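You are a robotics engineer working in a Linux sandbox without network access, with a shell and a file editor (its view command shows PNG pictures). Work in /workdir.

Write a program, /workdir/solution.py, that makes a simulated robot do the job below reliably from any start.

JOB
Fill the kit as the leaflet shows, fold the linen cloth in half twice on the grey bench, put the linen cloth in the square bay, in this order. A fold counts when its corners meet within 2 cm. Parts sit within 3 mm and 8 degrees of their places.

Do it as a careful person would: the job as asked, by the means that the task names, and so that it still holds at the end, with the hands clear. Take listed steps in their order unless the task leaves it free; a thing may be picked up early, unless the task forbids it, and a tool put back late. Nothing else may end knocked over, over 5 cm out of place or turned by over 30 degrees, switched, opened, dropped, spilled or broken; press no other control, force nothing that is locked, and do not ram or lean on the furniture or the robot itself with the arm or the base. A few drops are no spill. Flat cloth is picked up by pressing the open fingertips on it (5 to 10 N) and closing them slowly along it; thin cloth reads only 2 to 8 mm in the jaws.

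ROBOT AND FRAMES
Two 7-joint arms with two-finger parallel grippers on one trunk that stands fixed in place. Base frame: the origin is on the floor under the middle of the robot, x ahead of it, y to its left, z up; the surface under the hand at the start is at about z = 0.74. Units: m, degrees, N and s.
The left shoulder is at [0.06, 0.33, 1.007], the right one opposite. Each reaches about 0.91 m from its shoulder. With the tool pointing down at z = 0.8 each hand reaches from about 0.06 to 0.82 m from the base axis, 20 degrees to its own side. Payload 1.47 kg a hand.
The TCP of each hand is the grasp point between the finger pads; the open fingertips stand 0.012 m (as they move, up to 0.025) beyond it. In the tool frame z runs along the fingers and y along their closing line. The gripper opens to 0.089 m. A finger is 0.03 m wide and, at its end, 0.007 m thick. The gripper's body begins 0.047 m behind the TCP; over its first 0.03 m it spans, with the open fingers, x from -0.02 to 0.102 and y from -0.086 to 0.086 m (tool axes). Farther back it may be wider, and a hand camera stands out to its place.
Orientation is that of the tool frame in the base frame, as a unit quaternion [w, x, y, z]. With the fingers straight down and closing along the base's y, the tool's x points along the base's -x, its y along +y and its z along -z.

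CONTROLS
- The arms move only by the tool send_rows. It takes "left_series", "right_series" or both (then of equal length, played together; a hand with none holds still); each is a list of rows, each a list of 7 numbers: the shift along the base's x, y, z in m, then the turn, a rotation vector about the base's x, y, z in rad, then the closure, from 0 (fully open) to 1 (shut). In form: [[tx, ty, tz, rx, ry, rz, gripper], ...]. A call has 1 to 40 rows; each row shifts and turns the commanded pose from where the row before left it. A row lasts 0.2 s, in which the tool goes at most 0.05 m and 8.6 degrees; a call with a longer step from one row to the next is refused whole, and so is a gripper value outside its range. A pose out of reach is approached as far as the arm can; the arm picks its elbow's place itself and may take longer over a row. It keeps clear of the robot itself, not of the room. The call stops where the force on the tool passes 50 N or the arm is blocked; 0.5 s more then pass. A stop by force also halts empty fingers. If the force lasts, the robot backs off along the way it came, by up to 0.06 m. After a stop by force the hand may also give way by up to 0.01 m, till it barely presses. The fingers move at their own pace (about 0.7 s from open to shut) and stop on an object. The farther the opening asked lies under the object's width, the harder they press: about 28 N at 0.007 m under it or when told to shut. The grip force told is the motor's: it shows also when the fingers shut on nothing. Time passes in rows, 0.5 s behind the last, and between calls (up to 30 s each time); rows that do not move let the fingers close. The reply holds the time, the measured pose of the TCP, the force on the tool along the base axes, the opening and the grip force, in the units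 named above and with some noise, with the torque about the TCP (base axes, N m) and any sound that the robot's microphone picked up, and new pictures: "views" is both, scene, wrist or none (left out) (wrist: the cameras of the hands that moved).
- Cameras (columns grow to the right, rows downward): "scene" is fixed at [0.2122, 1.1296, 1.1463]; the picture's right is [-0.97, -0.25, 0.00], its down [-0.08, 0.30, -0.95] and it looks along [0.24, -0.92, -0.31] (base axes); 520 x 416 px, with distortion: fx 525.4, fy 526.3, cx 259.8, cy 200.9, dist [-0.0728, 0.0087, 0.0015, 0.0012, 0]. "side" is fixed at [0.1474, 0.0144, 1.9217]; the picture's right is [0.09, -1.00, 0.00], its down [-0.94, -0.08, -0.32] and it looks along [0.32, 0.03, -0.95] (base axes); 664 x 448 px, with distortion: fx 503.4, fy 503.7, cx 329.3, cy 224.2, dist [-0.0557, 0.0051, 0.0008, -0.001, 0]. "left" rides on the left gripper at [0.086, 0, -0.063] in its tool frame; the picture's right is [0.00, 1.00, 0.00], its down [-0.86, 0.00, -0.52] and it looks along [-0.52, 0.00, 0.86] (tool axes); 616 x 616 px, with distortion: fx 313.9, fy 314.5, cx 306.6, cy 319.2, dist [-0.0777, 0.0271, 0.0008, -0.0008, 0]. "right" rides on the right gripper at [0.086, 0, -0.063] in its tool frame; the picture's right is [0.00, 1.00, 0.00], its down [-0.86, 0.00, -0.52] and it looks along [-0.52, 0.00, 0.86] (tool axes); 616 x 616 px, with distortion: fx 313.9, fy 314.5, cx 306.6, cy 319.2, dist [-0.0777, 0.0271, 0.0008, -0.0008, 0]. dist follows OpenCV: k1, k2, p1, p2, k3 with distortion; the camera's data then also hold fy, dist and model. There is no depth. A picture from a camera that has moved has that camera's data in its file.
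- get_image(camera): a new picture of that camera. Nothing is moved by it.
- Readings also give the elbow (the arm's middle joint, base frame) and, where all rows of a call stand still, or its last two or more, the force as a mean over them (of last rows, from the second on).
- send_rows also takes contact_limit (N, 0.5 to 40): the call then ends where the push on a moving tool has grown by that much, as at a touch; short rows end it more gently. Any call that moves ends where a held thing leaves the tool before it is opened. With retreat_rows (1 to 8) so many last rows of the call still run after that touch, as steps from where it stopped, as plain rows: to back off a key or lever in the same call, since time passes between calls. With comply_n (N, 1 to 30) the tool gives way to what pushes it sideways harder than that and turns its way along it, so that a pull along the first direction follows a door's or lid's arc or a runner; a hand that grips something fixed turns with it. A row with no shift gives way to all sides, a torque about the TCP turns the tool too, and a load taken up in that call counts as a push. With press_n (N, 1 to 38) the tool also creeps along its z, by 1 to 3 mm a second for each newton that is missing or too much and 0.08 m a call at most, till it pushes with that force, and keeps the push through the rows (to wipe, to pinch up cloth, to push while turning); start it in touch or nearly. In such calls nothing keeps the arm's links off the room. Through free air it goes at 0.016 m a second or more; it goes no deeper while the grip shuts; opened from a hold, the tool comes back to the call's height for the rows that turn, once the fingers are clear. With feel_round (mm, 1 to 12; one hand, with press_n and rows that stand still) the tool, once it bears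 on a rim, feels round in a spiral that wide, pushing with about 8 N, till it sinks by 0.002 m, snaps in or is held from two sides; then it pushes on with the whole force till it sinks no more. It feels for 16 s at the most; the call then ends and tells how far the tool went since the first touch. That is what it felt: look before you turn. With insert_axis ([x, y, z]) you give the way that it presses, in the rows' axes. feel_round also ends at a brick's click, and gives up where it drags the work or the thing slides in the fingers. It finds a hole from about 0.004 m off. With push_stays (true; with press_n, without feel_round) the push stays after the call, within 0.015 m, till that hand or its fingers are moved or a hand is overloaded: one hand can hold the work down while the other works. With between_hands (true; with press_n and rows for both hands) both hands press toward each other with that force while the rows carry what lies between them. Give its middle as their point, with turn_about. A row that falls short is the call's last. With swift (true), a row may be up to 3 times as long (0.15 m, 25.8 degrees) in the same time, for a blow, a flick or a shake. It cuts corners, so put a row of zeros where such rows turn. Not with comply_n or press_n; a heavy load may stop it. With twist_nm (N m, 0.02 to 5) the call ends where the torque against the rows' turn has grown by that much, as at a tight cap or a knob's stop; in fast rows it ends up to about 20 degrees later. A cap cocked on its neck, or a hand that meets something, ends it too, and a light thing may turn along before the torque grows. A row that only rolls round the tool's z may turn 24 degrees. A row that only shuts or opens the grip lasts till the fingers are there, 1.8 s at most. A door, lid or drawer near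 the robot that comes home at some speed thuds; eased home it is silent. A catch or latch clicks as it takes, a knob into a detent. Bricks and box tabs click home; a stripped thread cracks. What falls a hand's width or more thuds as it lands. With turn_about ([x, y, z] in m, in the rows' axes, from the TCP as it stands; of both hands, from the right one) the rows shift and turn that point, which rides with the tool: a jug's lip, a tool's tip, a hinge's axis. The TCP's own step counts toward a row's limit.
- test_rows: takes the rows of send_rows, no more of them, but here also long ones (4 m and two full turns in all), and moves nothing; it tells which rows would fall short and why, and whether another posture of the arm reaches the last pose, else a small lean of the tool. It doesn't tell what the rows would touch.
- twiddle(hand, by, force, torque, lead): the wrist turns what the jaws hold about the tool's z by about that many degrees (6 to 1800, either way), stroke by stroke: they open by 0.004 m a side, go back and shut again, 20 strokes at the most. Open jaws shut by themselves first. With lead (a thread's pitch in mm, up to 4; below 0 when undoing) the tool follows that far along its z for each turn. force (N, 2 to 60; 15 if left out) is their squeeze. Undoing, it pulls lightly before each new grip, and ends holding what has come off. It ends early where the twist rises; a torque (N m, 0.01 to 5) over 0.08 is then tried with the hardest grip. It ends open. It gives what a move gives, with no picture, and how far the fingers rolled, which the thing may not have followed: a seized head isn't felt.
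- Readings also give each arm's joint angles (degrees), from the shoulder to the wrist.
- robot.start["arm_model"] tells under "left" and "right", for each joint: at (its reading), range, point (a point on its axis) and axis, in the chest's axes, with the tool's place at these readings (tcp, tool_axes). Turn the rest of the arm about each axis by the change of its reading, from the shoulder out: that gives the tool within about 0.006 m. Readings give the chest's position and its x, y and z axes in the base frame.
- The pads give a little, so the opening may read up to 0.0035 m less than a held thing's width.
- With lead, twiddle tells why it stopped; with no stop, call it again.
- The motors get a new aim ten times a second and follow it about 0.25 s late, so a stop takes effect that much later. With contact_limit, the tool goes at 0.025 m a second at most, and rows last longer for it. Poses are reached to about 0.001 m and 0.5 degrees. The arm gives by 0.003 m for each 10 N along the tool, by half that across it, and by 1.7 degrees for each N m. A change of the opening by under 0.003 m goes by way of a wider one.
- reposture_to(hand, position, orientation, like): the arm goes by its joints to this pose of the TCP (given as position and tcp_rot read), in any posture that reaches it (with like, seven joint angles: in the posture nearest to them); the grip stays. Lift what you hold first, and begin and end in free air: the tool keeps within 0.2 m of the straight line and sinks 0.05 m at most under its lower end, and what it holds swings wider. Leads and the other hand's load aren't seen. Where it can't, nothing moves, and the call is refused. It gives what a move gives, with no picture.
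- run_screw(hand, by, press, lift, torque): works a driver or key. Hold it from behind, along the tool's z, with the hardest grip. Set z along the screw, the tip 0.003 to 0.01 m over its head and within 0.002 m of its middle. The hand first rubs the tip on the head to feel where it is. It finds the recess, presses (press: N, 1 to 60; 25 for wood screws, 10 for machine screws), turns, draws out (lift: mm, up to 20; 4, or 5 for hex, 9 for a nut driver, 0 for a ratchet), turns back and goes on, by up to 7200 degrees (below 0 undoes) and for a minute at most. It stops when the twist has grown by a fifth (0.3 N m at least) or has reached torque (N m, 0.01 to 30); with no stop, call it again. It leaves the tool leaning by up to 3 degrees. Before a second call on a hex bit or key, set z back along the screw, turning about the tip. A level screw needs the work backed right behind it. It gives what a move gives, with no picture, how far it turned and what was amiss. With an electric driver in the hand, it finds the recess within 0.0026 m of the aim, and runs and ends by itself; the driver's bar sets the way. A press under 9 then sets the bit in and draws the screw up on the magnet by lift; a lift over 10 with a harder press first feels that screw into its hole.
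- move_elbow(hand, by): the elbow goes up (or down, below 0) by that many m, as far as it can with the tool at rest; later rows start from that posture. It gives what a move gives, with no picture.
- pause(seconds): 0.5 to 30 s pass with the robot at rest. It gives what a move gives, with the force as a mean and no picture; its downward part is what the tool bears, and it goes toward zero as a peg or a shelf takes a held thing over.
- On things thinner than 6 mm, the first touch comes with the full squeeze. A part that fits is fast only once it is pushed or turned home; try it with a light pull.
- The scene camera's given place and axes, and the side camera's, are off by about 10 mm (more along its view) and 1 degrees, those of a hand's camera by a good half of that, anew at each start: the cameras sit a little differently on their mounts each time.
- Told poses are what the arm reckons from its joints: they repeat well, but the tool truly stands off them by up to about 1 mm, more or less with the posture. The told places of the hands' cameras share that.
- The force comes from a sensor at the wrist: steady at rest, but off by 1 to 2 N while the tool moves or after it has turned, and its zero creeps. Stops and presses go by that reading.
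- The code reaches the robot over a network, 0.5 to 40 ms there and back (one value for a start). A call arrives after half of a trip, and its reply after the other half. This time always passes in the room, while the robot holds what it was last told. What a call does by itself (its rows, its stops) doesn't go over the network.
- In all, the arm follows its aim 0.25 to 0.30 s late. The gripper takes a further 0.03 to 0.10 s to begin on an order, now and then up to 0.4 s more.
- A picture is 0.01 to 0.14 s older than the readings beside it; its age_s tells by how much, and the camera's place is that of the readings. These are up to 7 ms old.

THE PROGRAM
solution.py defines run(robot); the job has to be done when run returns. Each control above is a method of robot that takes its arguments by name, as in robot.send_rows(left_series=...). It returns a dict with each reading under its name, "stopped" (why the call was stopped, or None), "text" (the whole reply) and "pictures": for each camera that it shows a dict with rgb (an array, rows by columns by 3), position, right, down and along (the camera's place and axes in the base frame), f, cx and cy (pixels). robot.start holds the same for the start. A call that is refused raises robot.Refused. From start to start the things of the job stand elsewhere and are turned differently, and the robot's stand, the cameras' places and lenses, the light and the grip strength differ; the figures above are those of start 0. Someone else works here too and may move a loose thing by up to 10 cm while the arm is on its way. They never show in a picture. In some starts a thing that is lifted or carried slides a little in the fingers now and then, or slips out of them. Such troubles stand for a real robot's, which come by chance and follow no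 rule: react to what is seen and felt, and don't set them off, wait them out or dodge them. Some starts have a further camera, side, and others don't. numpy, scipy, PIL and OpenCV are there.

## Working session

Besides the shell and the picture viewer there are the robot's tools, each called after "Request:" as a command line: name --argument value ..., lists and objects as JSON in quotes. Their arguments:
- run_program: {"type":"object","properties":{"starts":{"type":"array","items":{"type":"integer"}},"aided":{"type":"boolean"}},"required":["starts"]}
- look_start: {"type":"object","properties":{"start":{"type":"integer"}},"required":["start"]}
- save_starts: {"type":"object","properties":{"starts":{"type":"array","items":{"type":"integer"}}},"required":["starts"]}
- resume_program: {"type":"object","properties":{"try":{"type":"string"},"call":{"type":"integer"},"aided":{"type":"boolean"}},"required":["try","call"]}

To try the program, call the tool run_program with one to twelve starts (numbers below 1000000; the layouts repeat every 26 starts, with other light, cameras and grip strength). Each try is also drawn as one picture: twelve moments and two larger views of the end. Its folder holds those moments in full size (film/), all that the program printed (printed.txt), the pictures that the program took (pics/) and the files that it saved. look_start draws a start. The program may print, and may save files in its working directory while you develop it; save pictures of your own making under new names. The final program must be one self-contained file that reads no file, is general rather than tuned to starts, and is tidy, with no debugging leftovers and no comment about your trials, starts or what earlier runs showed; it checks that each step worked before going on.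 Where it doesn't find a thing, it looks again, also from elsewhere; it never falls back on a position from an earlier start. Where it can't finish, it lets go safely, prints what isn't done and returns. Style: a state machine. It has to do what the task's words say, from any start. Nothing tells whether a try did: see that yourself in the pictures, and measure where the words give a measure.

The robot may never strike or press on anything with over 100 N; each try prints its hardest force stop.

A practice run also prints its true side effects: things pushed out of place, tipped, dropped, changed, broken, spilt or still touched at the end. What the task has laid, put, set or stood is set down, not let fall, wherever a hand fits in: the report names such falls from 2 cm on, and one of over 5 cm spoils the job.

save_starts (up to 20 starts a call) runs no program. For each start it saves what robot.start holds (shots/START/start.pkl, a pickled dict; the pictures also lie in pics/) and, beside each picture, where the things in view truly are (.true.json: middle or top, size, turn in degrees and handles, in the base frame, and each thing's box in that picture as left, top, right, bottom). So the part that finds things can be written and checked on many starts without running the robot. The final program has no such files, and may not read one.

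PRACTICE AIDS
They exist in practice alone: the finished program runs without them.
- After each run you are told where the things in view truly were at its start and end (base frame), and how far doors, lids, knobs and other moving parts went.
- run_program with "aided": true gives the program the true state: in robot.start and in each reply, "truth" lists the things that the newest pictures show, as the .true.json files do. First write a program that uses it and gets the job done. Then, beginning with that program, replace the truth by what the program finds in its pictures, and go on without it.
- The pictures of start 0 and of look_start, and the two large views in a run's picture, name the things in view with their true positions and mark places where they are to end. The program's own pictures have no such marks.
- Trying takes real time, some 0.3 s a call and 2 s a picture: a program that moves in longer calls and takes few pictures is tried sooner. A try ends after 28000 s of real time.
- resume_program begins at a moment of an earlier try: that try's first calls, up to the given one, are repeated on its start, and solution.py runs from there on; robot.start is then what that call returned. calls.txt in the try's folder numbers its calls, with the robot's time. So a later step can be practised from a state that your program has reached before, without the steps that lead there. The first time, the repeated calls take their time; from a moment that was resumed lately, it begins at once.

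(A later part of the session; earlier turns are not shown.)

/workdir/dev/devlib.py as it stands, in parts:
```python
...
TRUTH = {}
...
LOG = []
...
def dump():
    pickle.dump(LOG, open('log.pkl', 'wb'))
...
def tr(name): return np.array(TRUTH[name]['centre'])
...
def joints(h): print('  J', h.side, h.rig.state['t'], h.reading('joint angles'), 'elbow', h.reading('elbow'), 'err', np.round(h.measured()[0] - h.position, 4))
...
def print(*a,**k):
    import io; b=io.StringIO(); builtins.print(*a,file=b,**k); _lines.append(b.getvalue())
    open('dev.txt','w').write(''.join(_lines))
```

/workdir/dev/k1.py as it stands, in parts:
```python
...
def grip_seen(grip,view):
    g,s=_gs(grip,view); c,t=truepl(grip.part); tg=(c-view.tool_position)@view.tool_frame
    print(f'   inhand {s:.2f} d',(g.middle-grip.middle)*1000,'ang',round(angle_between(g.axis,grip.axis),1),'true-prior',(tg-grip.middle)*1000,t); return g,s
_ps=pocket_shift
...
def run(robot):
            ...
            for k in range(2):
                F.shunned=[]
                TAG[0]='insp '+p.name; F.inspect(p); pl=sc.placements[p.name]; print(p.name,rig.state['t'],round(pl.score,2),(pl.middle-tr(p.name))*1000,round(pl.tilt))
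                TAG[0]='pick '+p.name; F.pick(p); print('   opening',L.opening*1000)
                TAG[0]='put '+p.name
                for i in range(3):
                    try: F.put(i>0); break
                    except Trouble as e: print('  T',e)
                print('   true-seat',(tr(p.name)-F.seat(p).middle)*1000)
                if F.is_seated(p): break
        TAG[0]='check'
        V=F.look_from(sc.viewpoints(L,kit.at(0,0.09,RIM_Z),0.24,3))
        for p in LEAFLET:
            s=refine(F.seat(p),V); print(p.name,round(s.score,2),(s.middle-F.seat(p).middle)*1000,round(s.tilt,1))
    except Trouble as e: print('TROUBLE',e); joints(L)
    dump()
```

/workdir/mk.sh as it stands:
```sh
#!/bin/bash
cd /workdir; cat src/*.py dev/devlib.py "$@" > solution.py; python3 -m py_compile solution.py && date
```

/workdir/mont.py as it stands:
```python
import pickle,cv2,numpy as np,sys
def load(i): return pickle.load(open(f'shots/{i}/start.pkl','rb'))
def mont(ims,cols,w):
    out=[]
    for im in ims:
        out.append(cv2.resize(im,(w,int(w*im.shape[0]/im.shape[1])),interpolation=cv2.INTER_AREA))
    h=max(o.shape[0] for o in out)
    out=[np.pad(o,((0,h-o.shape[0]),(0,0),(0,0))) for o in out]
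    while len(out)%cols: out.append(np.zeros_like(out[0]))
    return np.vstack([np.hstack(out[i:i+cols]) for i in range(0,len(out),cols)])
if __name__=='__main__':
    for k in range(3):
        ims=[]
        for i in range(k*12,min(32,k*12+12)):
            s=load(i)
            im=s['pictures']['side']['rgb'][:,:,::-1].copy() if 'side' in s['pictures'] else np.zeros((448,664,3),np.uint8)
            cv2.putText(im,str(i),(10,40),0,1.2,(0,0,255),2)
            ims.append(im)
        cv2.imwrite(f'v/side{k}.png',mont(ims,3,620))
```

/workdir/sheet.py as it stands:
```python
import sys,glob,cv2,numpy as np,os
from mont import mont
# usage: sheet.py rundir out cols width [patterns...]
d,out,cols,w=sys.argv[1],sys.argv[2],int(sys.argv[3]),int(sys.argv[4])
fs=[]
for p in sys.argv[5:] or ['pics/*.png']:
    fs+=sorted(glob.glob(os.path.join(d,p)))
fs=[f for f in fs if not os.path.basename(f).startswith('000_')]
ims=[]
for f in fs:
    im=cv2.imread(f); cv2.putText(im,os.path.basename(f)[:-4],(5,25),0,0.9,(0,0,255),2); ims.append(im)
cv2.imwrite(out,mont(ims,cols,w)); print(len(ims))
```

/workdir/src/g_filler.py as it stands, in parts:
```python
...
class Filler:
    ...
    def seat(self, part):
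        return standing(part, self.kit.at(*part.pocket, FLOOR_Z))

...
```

Request:
run_program --starts '[0]' --aided true

```text
start 0: the program crashed; ended at 158 s after 77 calls; force stops 0; side effects: kit resin is still touched; picture: runs/018_start0/film.png
truly, at the start (base frame, m): green gel jar middle [0.432, 0.355, 0.766], turned -100.0 degrees; blue gel jar middle [0.445, 0.298, 0.766], turned 0.0 degrees; pink gel jar middle [0.364, 0.533, 0.754], turned -78.0 degrees; purple gel jar middle [0.515, 0.377, 0.766], turned 95.0 degrees; beige gel jar middle [0.505, 0.295, 0.766], turned 107.0 degrees; ring mould middle [0.427, 0.523, 0.751], turned 147.0 degrees; mixing beaker middle [0.626, 0.405, 0.772], turned 27.0 degrees; gloss bottle middle [0.385, 0.438, 0.791], turned 125.0 degrees; yellow tint bottle middle [0.377, 0.35, 0.787], turned -49.0 degrees; red tint bottle middle [0.666, 0.339, 0.787], turned 37.0 degrees; small resin bottle middle [0.588, 0.497, 0.787], turned 167.0 degrees; linen cloth middle [0.571, -0.324, 0.76], its own corners [[0.644, -0.424, 0.741], [0.592, -0.345, 0.741], [0.525, -0.253, 0.741], [0.463, -0.361, 0.741]], 25% lying open; grey bench top [0.735, 0.205, 0.74], turned -90.0 degrees; square bay top [0.512, -0.006, 0.757], turned -90.0 degrees; class kit middle [0.512, 0.077, 0.762], turned -90.0 degrees; kit board middle [0.63, 0.175, 0.75], turned -90.0 degrees
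truly, at the end (base frame, m): green gel jar middle [0.432, 0.355, 0.766], turned -100.0 degrees; blue gel jar middle [0.445, 0.298, 0.766], turned 0.0 degrees; pink gel jar middle [0.364, 0.533, 0.754], turned -78.0 degrees; purple gel jar middle [0.515, 0.377, 0.766], turned 95.0 degrees; beige gel jar middle [0.505, 0.295, 0.766], turned 107.0 degrees; ring mould middle [0.427, 0.523, 0.751], turned 147.0 degrees; mixing beaker middle [0.626, 0.405, 0.772], turned 27.0 degrees; gloss bottle middle [0.385, 0.438, 0.791], turned 125.0 degrees; yellow tint bottle middle [0.593, 0.113, 0.795], turned -79.0 degrees; red tint bottle middle [0.666, 0.339, 0.787], turned 37.0 degrees; small resin bottle middle [0.596, 0.165, 0.843], turned 137.0 degrees; linen cloth middle [0.571, -0.324, 0.76], its own corners [[0.644, -0.424, 0.741], [0.592, -0.345, 0.741], [0.525, -0.253, 0.741], [0.463, -0.361, 0.741]], 25% lying open; grey bench top [0.735, 0.205, 0.74], turned -90.0 degrees; square bay top [0.512, -0.006, 0.757], turned -90.0 degrees; kit board middle [0.63, 0.175, 0.75], turned -90.0 degrees; class kit middle [0.512, 0.077, 0.762], turned -90.0 degrees
Traceback (most recent call last):
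  File "solution.py", line 1254, in run
    TAG[0]='insp '+p.name; F.inspect(p); pl=sc.placements[p.name]; print(p.name,rig.state['t'],round(pl.score,2),(pl.middle-tr(p.name))*1000,round(pl.tilt))
                           ~~~~~~~~~^^^
  File "solution.py", line 1088, in inspect
    believed = self.scene.placements[part.name]
               ~~~~~~~~~~~~~~~~~~~~~^^^^^^^^^^^
KeyError: 'small resin bottle'
```

```bash
cd /workdir; cat $(ls -d runs/* | tail -1)/dev.txt
```

```text
kit [0.3 0.4] -0.10210836385669456
[('yell', 0.8), ('smal', 0.77), ('red ', 0.83), ('blue', 0.74), ('glos', 0.67), ('purp', 0.72), ('gree', 0.74), ('beig', 0.77), ('pink', 0.6), ('ring', 0.77), ('mixi', 0.93)]
yellow tint bottle 43.8 0.77 [ 0.7 -0.4  0. ] 0
   opening 22.5
   inhand 0.41 d [-6.   0.   7.2] ang 2.0 true-prior [-1.  -0.1  0.5] 0
   inhand 0.40 d [ 1.4 -0.  -1.7] ang 0.7 true-prior [ 5.7 -0.7 -6.2] 2
   shift [ 0.4 -0.5  0.7]
  T the yellow tint bottle did not go into its pocket
   inhand 0.38 d [ 3.6  0.  -3.1] ang 1.9 true-prior [ 4.6 -0.5 -5.3] 2
   inhand 0.42 d [-4.8  0.   4.2] ang 2.5 true-prior [ 0.6 -0.4 -2.2] 1
   inhand 0.38 d [ 3.8 -0.  -3.2] ang 1.7 true-prior [ 5.2  0.3 -6.4] 2
   inhand 0.39 d [ 2.4 -0.  -2.3] ang 2.0 true-prior [ 1.4 -0.8 -3.3] 0
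   shift [ 0.6 -0.4  0.4]
   true-seat [-0.3  0.3  3. ]
small resin bottle 86.7 0.52 [ 0.2 -0.8  0. ] 0
   opening 27.2
   inhand 0.42 d [ 3.2 -0.   2. ] ang 4.8 true-prior [-0.2 -0.1 -0.5] 0
   inhand 0.45 d [-1.2 -0.   1.3] ang 0.6 true-prior [-2.9  0.6 -1.7] 5
   shift [ 0.1 -0.3 -0.1]
  T the small resin bottle did not go into its pocket
   inhand 0.41 d [-6.9 -0.   2.5] ang 5.0 true-prior [-2.   0.3 -3.1] 4
   inhand 0.42 d [ 1.2  0.  -1.2] ang 0.2 true-prior [ 5.5 -0.4 -6.3] 9
   shift [ 0.3 -0.2  0.2]
  ! 134.2 ['the left tool went since the first touch: [0.0015, -0.0007, 0.0001]']
  T the small resin bottle did not go into its pocket
   inhand 0.39 d [0.1 0.  0. ] ang 0.7 true-prior [ 4.6 -0.4 -4.2] 9
   shift [ 0.2 -0.4  0.3]
  ! 157.3 ['the left tool went since the first touch: [0.0016, 0.0005, -0.0001]']
  T the small resin bottle did not go into its pocket
   true-seat [ 2.6 -2.7 39. ]
```

```bash
cd /workdir; ls runs/018_start0/pics | tr '\n' ' '; python3 sheet.py runs/018_start0 v/a.png 4 450 'pics/0[3-6]*left.png'
```

```text
000_left.json 000_left.png 000_right.json 000_right.png 000_scene.json 000_scene.png 000_side.json 000_side.png 004_left.json 004_left.png 006_left.json 006_left.png 009_left.json 009_left.png 011_left.json 011_left.png 013_left.json 013_left.png 016_left.json 016_left.png 018_left.json 018_left.png 021_left.json 021_left.png 024_left.json 024_left.png 026_left.json 026_left.png 029_left.json 029_left.png 036_left.json 036_left.png 039_left.json 039_left.png 045_left.json 045_left.png 047_left.json 047_left.png 050_left.json 050_left.png 052_left.json 052_left.png 060_left.json 060_left.png 062_left.json 062_left.png 065_left.json 065_left.png 073_left.json 073_left.png 075_left.json 075_left.png 081_left.json 081_left.png 083_left.json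 083_left.png 091_left.json 091_left.png 9
```

View /workdir/v/a.png

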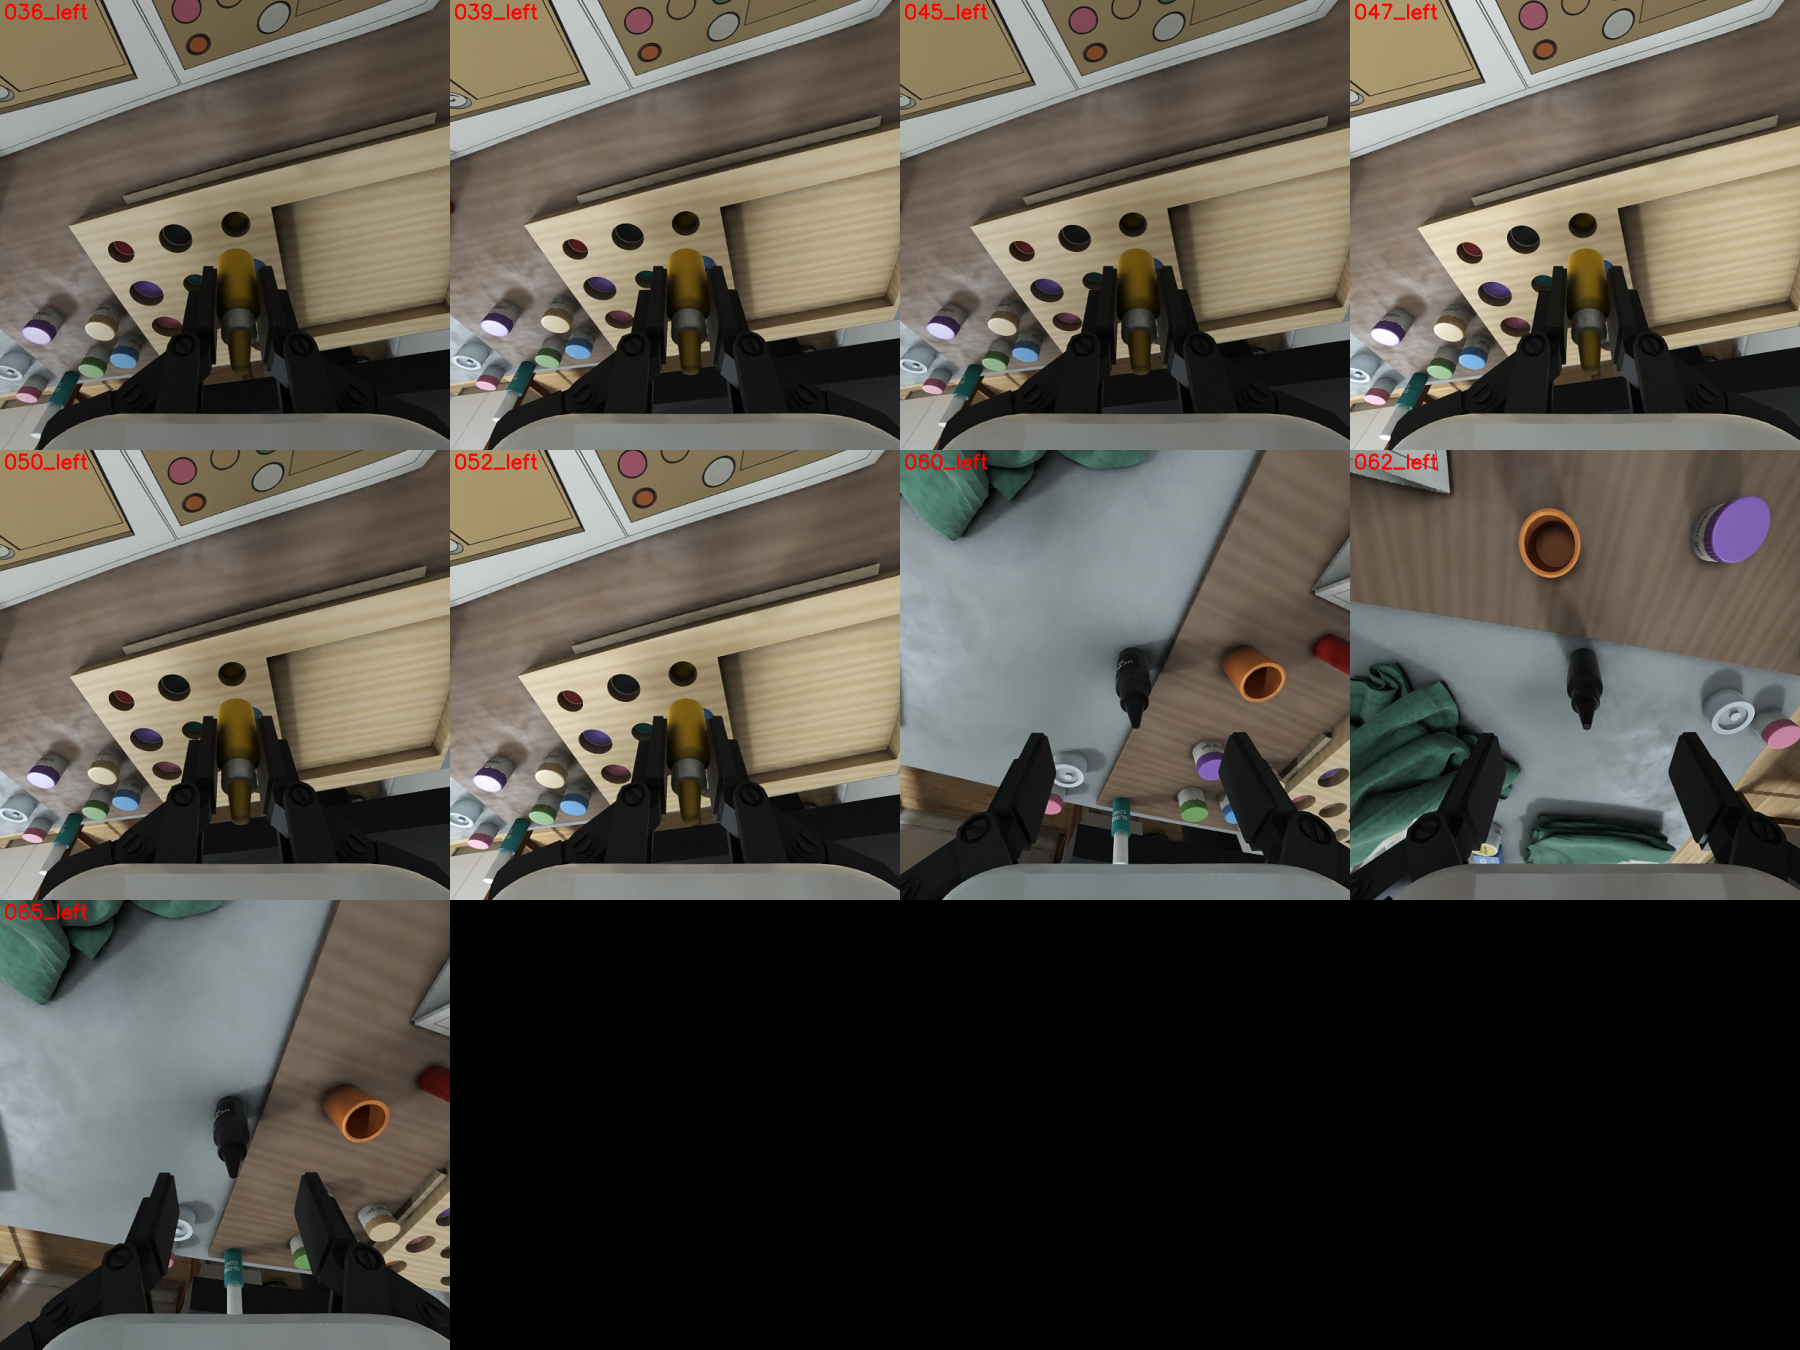

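```bash
cd /workdir; python3 - <<'E'
s=open('dev/k1.py').read()
s=s.replace("t); return g,s","t); LOG[-1]['grip']=(grip.part.name,grip.middle,grip.axis); return grip,1.0")
s=s.replace("    except Trouble as e: print('TROUBLE',e); joints(L)\n    dump()","    except Trouble as e: print('TROUBLE',e); joints(L)\n    finally: dump()")
s=s.replace("(tr(p.name)-F.seat(p).middle)*1000)","(tr(p.name)-F.seat(p).middle)*1000,TRUTH[p.name]['tilt'],TRUTH[p.name]['foot_top_z'])")
open('dev/k1.py','w').write(s)
E
./mk.sh dev/k1.py
```

```text
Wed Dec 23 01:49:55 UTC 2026
```

Request:
run_program --starts '[0]' --aided true

```text
start 0: the program crashed; ended at 113 s after 58 calls; force stops 0; side effects: kit resin is still touched; picture: runs/019_start0/film.png
truly, at the start (base frame, m): green gel jar middle [0.432, 0.355, 0.766], turned -100.0 degrees; blue gel jar middle [0.445, 0.298, 0.766], turned 0.0 degrees; pink gel jar middle [0.364, 0.533, 0.754], turned -78.0 degrees; purple gel jar middle [0.515, 0.377, 0.766], turned 95.0 degrees; beige gel jar middle [0.505, 0.295, 0.766], turned 107.0 degrees; ring mould middle [0.427, 0.523, 0.751], turned 147.0 degrees; mixing beaker middle [0.626, 0.405, 0.772], turned 27.0 degrees; gloss bottle middle [0.385, 0.438, 0.791], turned 125.0 degrees; yellow tint bottle middle [0.377, 0.35, 0.787], turned -49.0 degrees; red tint bottle middle [0.666, 0.339, 0.787], turned 37.0 degrees; small resin bottle middle [0.588, 0.497, 0.787], turned 167.0 degrees; linen cloth middle [0.571, -0.324, 0.76], its own corners [[0.644, -0.424, 0.741], [0.592, -0.345, 0.741], [0.525, -0.253, 0.741], [0.463, -0.361, 0.741]], 25% lying open; grey bench top [0.735, 0.205, 0.74], turned -90.0 degrees; square bay top [0.512, -0.006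, 0.757], turned -90.0 degrees; class kit middle [0.512, 0.077, 0.762], turned -90.0 degrees; kit board middle [0.63, 0.175, 0.75], turned -90.0 degrees
truly, at the end (base frame, m): green gel jar middle [0.432, 0.355, 0.766], turned -100.0 degrees; blue gel jar middle [0.445, 0.298, 0.766], turned 0.0 degrees; pink gel jar middle [0.364, 0.533, 0.754], turned -78.0 degrees; purple gel jar middle [0.515, 0.377, 0.766], turned 95.0 degrees; beige gel jar middle [0.505, 0.295, 0.766], turned 107.0 degrees; ring mould middle [0.427, 0.523, 0.751], turned 147.0 degrees; mixing beaker middle [0.626, 0.405, 0.772], turned 27.0 degrees; gloss bottle middle [0.385, 0.438, 0.791], turned 125.0 degrees; yellow tint bottle middle [0.593, 0.115, 0.795], turned -94.0 degrees; red tint bottle middle [0.666, 0.339, 0.787], turned 37.0 degrees; small resin bottle middle [0.593, 0.167, 0.807], turned 106.0 degrees; linen cloth middle [0.571, -0.324, 0.76], its own corners [[0.644, -0.424, 0.741], [0.592, -0.345, 0.741], [0.525, -0.253, 0.741], [0.463, -0.361, 0.741]], 25% lying open; grey bench top [0.735, 0.205, 0.74], turned -90.0 degrees; square bay top [0.512, -0.006, 0.757], turned -90.0 degrees; kit board middle [0.63, 0.175, 0.75], turned -90.0 degrees; class kit middle [0.512, 0.077, 0.762], turned -90.0 degrees
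Traceback (most recent call last):
  File "solution.py", line 1254, in run
    TAG[0]='insp '+p.name; F.inspect(p); pl=sc.placements[p.name]; print(p.name,rig.state['t'],round(pl.score,2),(pl.middle-tr(p.name))*1000,round(pl.tilt))
                           ~~~~~~~~~^^^
  File "solution.py", line 1088, in inspect
    believed = self.scene.placements[part.name]
               ~~~~~~~~~~~~~~~~~~~~~^^^^^^^^^^^
KeyError: 'small resin bottle'
```

```bash
cd /workdir; cat $(ls -d runs/* | tail -1)/dev.txt
```

```text
kit [0.3 0.3] -0.07269205781398623
[('yell', 0.8), ('smal', 0.77), ('red ', 0.82), ('blue', 0.74), ('glos', 0.67), ('purp', 0.72), ('gree', 0.74), ('beig', 0.77), ('pink', 0.61), ('ring', 0.78), ('mixi', 0.93)]
yellow tint bottle 45.6 0.77 [ 0.8 -0.5  0. ] 0
   opening 22.5
   inhand 0.38 d [ 1.8 -0.  -2. ] ang 3.3 true-prior [-1.6 -0.4 -0. ] 0
   shift [ 0.5 -0.4  0.7]
   true-seat [-0.4  1.3  3. ] 0 [0.76, 0.83]
small resin bottle 74.9 0.52 [ 0.2 -0.7  0. ] 0
   opening 27.5
   inhand 0.42 d [-2.2  0.   4. ] ang 10.6 true-prior [0.3 0.1 0.2] 0
   shift [ 0.2 -0.7 -0.1]
  T the small resin bottle did not go into its pocket
   inhand 0.41 d [ 2.2 -0.   2.5] ang 4.7 true-prior [0.1 0.2 0.3] 0
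   shift [ 0.1 -0.6  0.2]
  ! 104.4 ['the left tool went since the first touch: [-0.0009, 0.0001, -0.0103]', 'stopped in row 2 (left hand): it sank and bears again, or is held from two sides; the commanded pose is now the measured one']
  T stopped in row 2 (left hand): it sank and bears again, or is held from two sides; the commanded pose is now the measured one
   inhand 0.39 d [ 2.8 -0.   2.4] ang 4.5 true-prior [ 0.  -0.3  0. ] 0
   shift [ 0.1 -0.7  0.1]
  ! 112.6 ['the left tool went since the first touch: [-0.0006, -0.0003, -0.0104]', 'stopped in row 2 (left hand): it sank and bears again, or is held from two sides; the commanded pose is now the measured one']
  T stopped in row 2 (left hand): it sank and bears again, or is held from two sides; the commanded pose is now the measured one
   true-seat [-0.5 -0.7  3. ] 0 [0.76, 0.854]
```

```bash
cd /workdir; ls; wc -l src/*.py dev/*.py; cat src/a_base.py src/b_motion.py
```

```text
__pycache__
crop.py
dev
last.sh
mk.sh
mont.py
off.py
pics
runs
sheet.py
shots
solution.py
src
start0
stats.py
v
   85 src/a_base.py
  254 src/b_motion.py
  107 src/c_camera.py
  223 src/d_kit.py
  200 src/e_parts.py
  172 src/f_plan.py
  145 src/g_filler.py
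   57 dev/cl0.py
   38 dev/devlib.py
   26 dev/e1.py
   14 dev/e10.py
   27 dev/e2.py
   16 dev/e3.py
   30 dev/e4.py
   15 dev/e5.py
   15 dev/e6.py
   28 dev/e7.py
   22 dev/e8.py
   18 dev/e9.py
   43 dev/k1.py
   26 dev/kin.py
   49 dev/lib0.py
   23 dev/n1.py
   35 dev/s1.py
   20 dev/s2.py
   13 dev/t_parts.py
   26 dev/t_plan.py
 1727 total
"""Fill the class kit, fold the linen cloth twice and lay it in the square bay.

The job runs as a state machine (class Job, at the end).  Everything is found
with the two hand cameras, which are first calibrated on the kit's pockets.
Lengths are in metres and angles in degrees unless a name says otherwise.
"""
import itertools
from dataclasses import dataclass
from functools import cached_property, lru_cache

import cv2
import numpy as np
from scipy import ndimage
from scipy.optimize import least_squares
from scipy.spatial.transform import Rotation


class Trouble(Exception):
    """A step did not work; the state machine decides what follows."""


# --------------------------------------------------------------------------
# Geometry
# --------------------------------------------------------------------------

UP = np.array([0.0, 0.0, 1.0])
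TOOL_DOWN = np.diag([-1.0, 1.0, -1.0])


def vec(*parts):
    return np.hstack(parts).astype(float)


def norm(v):
    return np.linalg.norm(v, axis=-1)


def unit(v):
    v = np.asarray(v, float)
    return v / np.maximum(norm(v), 1e-12)[..., None]


def wrap(angle):
    return (angle + 180.0) % 360.0 - 180.0


def bearing(v):
    return np.degrees(np.arctan2(v[1], v[0]))


def heading(angle):
    return np.array([np.cos(np.radians(angle)), np.sin(np.radians(angle)), 0.0])


def angle_between(a, b):
    return np.degrees(np.arccos(np.clip(unit(a) @ unit(b), -1.0, 1.0)))


def turn(axis, angle):
    return from_rotvec(unit(axis) * np.radians(angle))


def from_rotvec(v):
    return cv2.Rodrigues(np.asarray(v, float))[0]


def to_rotvec(matrix):
    return Rotation.from_matrix(matrix).as_rotvec()


def swing(a, b):
    """Rotation vector of the least turn that takes direction a to direction b."""
    return unit(np.cross(a, b)) * np.radians(angle_between(a, b))


def tool_frame(yaw, lean=0.0):
    """Fingers down with the camera toward -heading(yaw); lean tips them under the camera."""
    return turn(UP, yaw) @ turn([0, 1, 0], lean) @ TOOL_DOWN


def yaw_and_swing(frame):
    tip = swing(-UP, frame[:, 2])
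    return bearing(-(from_rotvec(-tip) @ frame)[:, 0]), tip


# --------------------------------------------------------------------------
# Arms
# --------------------------------------------------------------------------

FULL_OPENING = 0.0887
TIP_BEYOND_TCP = 0.025
WRIST_BEHIND_TCP = 0.247
WRIST_OFFSET = 0.076
WRIST_RANGE = (0.165, 0.640)
ROW_SHIFT = 0.04
ROW_TURN = 8.0
ROWS_PER_CALL = 40


def closure_for(opening):
    return float(np.clip(1.0 - opening / FULL_OPENING, 0.0, 1.0))


def tip_beyond(opening):
    """The fingers swing: the wider they stand, the less they reach beyond the TCP."""
    return TIP_BEYOND_TCP - 9.3 * (opening / 2 - 0.007) ** 2


def gripper_boxes(opening):
    """The gripper as boxes in the tool frame, each as its low and its high corner."""
    half, tip = opening / 2, tip_beyond(opening)
    finger = [((-0.0155, half, tip - 0.010), (0.0155, half + 0.0075, tip)),
              ((-0.0160, half, tip - 0.050), (0.0160, half + 0.0135, tip - 0.010)),
              ((-0.0160, half, tip - 0.058), (0.0160, half + 0.0300, tip - 0.044)),
              ((-0.0160, half, tip - 0.100), (0.0160, half + 0.0500, tip - 0.056))]
    mirrored = [((low[0], -high[1], low[2]), (high[0], -low[1], high[2])) for low, high in finger]
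    body = [((-0.024, -0.052, -0.080), (0.024, 0.052, -0.046)),
            ((-0.057, -0.052, -0.250), (0.060, 0.052, -0.078)),
            ((0.060, -0.026, -0.120), (0.106, 0.026, -0.060))]
    return np.array(finger + mirrored + body)


class Chain:
    """An arm's joints, from the model that the robot tells at the start."""

    def __init__(self, model, chest):
        self.rest = vec(model["at"])
        self.points = np.array(model["point"]) + vec(chest)
        self.axes = unit(model["axis"])
        self.limits = np.array(model["range"]).T
        self.tcp, self.frame = vec(model["tcp"]) + vec(chest), np.array(model["tool_axes"]).T

    def pose(self, angles):
        """Place and frame of the tool, and point and axis of each joint."""
        frame, shift, points, axes = np.eye(3), np.zeros(3), [], []
        for point, axis, angle in zip(self.points, self.axes, angles - self.rest):
            points.append(frame @ point + shift)
            axes.append(frame @ axis)
            frame = frame @ turn(axis, angle)
            shift = points[-1] - frame @ point
        return frame @ self.tcp + shift, frame @ self.frame, np.array(points), np.array(axes)

    def solve(self, position, frame, angles, free=np.ones(7)):
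        """Joint angles for a pose, found from the given ones; None if there are none."""
        for _ in range(60):
            at, turned, points, axes = self.pose(angles)
            error = vec(position - at, 0.3 * to_rotvec(frame @ turned.T))
            if norm(error) < 1e-3:
                return angles
            jacobian = np.vstack([np.cross(axes, at - points).T, 0.3 * axes.T]) * free
            step = jacobian.T @ np.linalg.solve(jacobian @ jacobian.T + 1e-4 * np.eye(6), error)
            angles = np.clip(angles + np.degrees(step) * min(1.0, 0.3 / (abs(step).max() + 1e-9)), *self.limits)
        return None

    def elbow(self, angles):
        return self.pose(angles)[2][2]


@dataclass
class Way:
    """A waypoint; what is left out stays as it is."""
    position: np.ndarray = None
    frame: np.ndarray = None
    closure: float = None
    step: float = ROW_SHIFT
    rows: int = 1


class Hand:
    """One arm with its gripper and camera; keeps track of the commanded pose."""

    def __init__(self, rig, side):
        self.rig, self.side = rig, side
        model = rig.state["arm_model"][side]
        self.chain = Chain(model, rig.state["chest position"])
        self.shoulder = self.chain.points[0]
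        self.mirror = np.sign(self.chain.axes[0, 2])
        self.closure = closure_for(self.opening)
        self.mount_error, self.colour_cast = np.zeros(6), np.zeros(2)
        self.resync()

    def reading(self, name):
        return np.array(self.rig.state[f"{self.side}_{name}"], float)

    @property
    def opening(self):
        return float(self.reading("opening"))

    @property
    def force(self):
        return self.reading("contact_force")

    def measured(self):
        w, x, y, z = self.reading("tcp_rot")
        return self.reading("position"), Rotation.from_quat([x, y, z, w]).as_matrix()

    def resync(self):
        self.position, self.frame = self.measured()

    def azimuth(self, position, frame):
        return bearing(position - WRIST_BEHIND_TCP * frame[:, 2] - self.shoulder)

    def roll(self, position, frame):
        """How far a pose turns the last joint from the middle of its range."""
        return wrap(yaw_and_swing(frame)[0] - self.azimuth(position, frame) - 180.0)

    def reach_margin(self, position, frame):
        """Distance by which a pose lies inside the arm's range."""
        along = frame[:, 2]
        arm = position - WRIST_BEHIND_TCP * along - self.shoulder
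        ahead = arm @ along
        span = np.hypot(ahead, norm(arm - ahead * along) - WRIST_OFFSET)
        return min(span - WRIST_RANGE[0], WRIST_RANGE[1] - span)

    def can_take(self, position, frame, margin=0.0):
        return self.reach_margin(position, frame) > margin and abs(self.roll(position, frame)) < 155.0

    def legs(self, ways):
        """Start and end of each leg, with yaws unwound so that the last joint stays in range."""
        yaw, tip = yaw_and_swing(self.frame)
        middle = self.azimuth(self.position, self.frame) - 180.0
        guess = middle - self.mirror * self.reading("joint angles")[6]
        here = vec(self.position, guess + wrap(yaw - guess), tip, self.closure)
        frame, legs = self.frame, []
        for way in ways:
            there = here.copy()
            if way.position is not None:
                there[:3] = way.position
            if way.frame is not None:
                frame = way.frame
                yaw, there[4:7] = yaw_and_swing(frame)
                middle += wrap(self.azimuth(there[:3], frame) - 180.0 - middle)
                there[3] = middle + wrap(yaw - middle)
            if way.closure is not None:
                there[7] = way.closure
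            turned = abs(there[3] - here[3]) + np.degrees(norm(there[4:7] - here[4:7]))
            count = max(way.rows, norm(there[:3] - here[:3]) / way.step, turned / ROW_TURN)
            legs.append((here, there, int(np.ceil(count - 1e-6))))
            here = there
        return legs

    def rows(self, legs):
        """Rows for send_rows, each with the commanded pose it leads to."""
        position, frame, rows = self.position, self.frame, []
        for here, there, count in legs:
            for share in np.arange(1, count + 1) / count:
                at = here + (there - here) * share
                new_frame = from_rotvec(at[4:7]) @ tool_frame(at[3])
                row = vec(at[:3] - position, to_rotvec(new_frame @ frame.T), np.clip(at[7], 0.0, 1.0))
                position, frame = at[:3], new_frame
                rows.append((row.tolist(), position, frame))
        return rows

    def move(self, *ways, **options):
        return self.rig.play({self: self.rows(self.legs(ways))}, **options)

    def easy_posture(self, position, frame):
        """Joint angles for a pose, with the elbow high and not outside the shoulder."""
        def awkwardness(angles):
            elbow = self.chain.elbow(angles) - self.shoulder
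            return 4.0 * max(0.0, -self.mirror * elbow[1]) + abs(angles[2]) / 1000.0

        azimuth, roll = self.azimuth(position, frame), self.roll(position, frame)
        postures = []
        for twist in (0.0, -20.0, 20.0, -40.0, 40.0):
            guess = vec(self.mirror * azimuth - twist, 0, twist, 90, 0, 80, -self.mirror * roll)
            postures.append(self.chain.solve(position, frame, guess, free=vec(1, 1, 0, 1, 1, 1, 1)))
        return min((angles for angles in postures if angles is not None), key=awkwardness, default=None)

    def travel(self, way):
        """A long move through free air that ends in an easy posture."""
        angles = self.easy_posture(way.position, way.frame)
        if angles is None:
            raise Trouble("a pose was out of reach")
        x, y, z, w = Rotation.from_matrix(way.frame).as_quat()
        try:
            reply = self.rig.note(self.rig.robot.reposture_to(
                hand=self.side, position=way.position.tolist(), orientation=[w, x, y, z], like=angles.tolist()))
        except self.rig.robot.Refused as refusal:
            raise Trouble(f"move refused: {refusal}") from None
        self.resync()
        if reply["stopped"]:
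            raise Trouble(reply["stopped"])

    def feasible(self, *ways):
        rows = [row for row, _, _ in self.rows(self.legs(ways))][:ROWS_PER_CALL]
        reply = self.rig.robot.test_rows(**{f"{self.side}_series": rows})
        return "would fall short" not in reply["text"]

    def look(self):
        reply = self.rig.note(self.rig.robot.get_image(camera=self.side))
        return View(reply["pictures"][self.side], self)


class Rig:
    """The robot with its latest readings."""

    def __init__(self, robot):
        self.robot = robot
        self.state = dict(robot.start)
        self.left, self.right = Hand(self, "left"), Hand(self, "right")

    def note(self, reply):
        self.state.update(reply)
        return reply

    def wait(self, seconds):
        self.note(self.robot.pause(seconds=seconds))

    def together(self, left_ways, right_ways, **options):
        """Move both hands so that they pass their waypoints at the same moments."""
        left, right = self.left.legs(left_ways), self.right.legs(right_ways)
        counts = [max(a[2], b[2]) for a, b in zip(left, right)]
        plans = {hand: hand.rows([(leg[0], leg[1], n) for leg, n in zip(legs, counts)])
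                 for hand, legs in ((self.left, left), (self.right, right))}
        return self.play(plans, **options)

    def play(self, plans, **options):
        """Send the rows.  True where a touch that was asked for ended the move."""
        for first in range(0, len(next(iter(plans.values()))), ROWS_PER_CALL):
            part = {hand: rows[first:first + ROWS_PER_CALL] for hand, rows in plans.items()}
            series = {f"{hand.side}_series": [row[0] for row in rows] for hand, rows in part.items()}
            try:
                reply = self.note(self.robot.send_rows(views="none", **series, **options))
            except self.robot.Refused as refusal:
                raise Trouble(f"move refused: {refusal}") from None
            short = "out of reach" in reply["text"]
            for hand, rows in part.items():
                row, hand.position, hand.frame = rows[-1]
                hand.closure = row[6]
                if reply["stopped"] or short or "press_n" in options:
                    hand.resync()
            if reply["stopped"] and "as much as was asked" in reply["stopped"]:
                return True
            if reply["stopped"] or short:
                raise Trouble(reply["stopped"] or "a pose was out of reach")
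        return False
```

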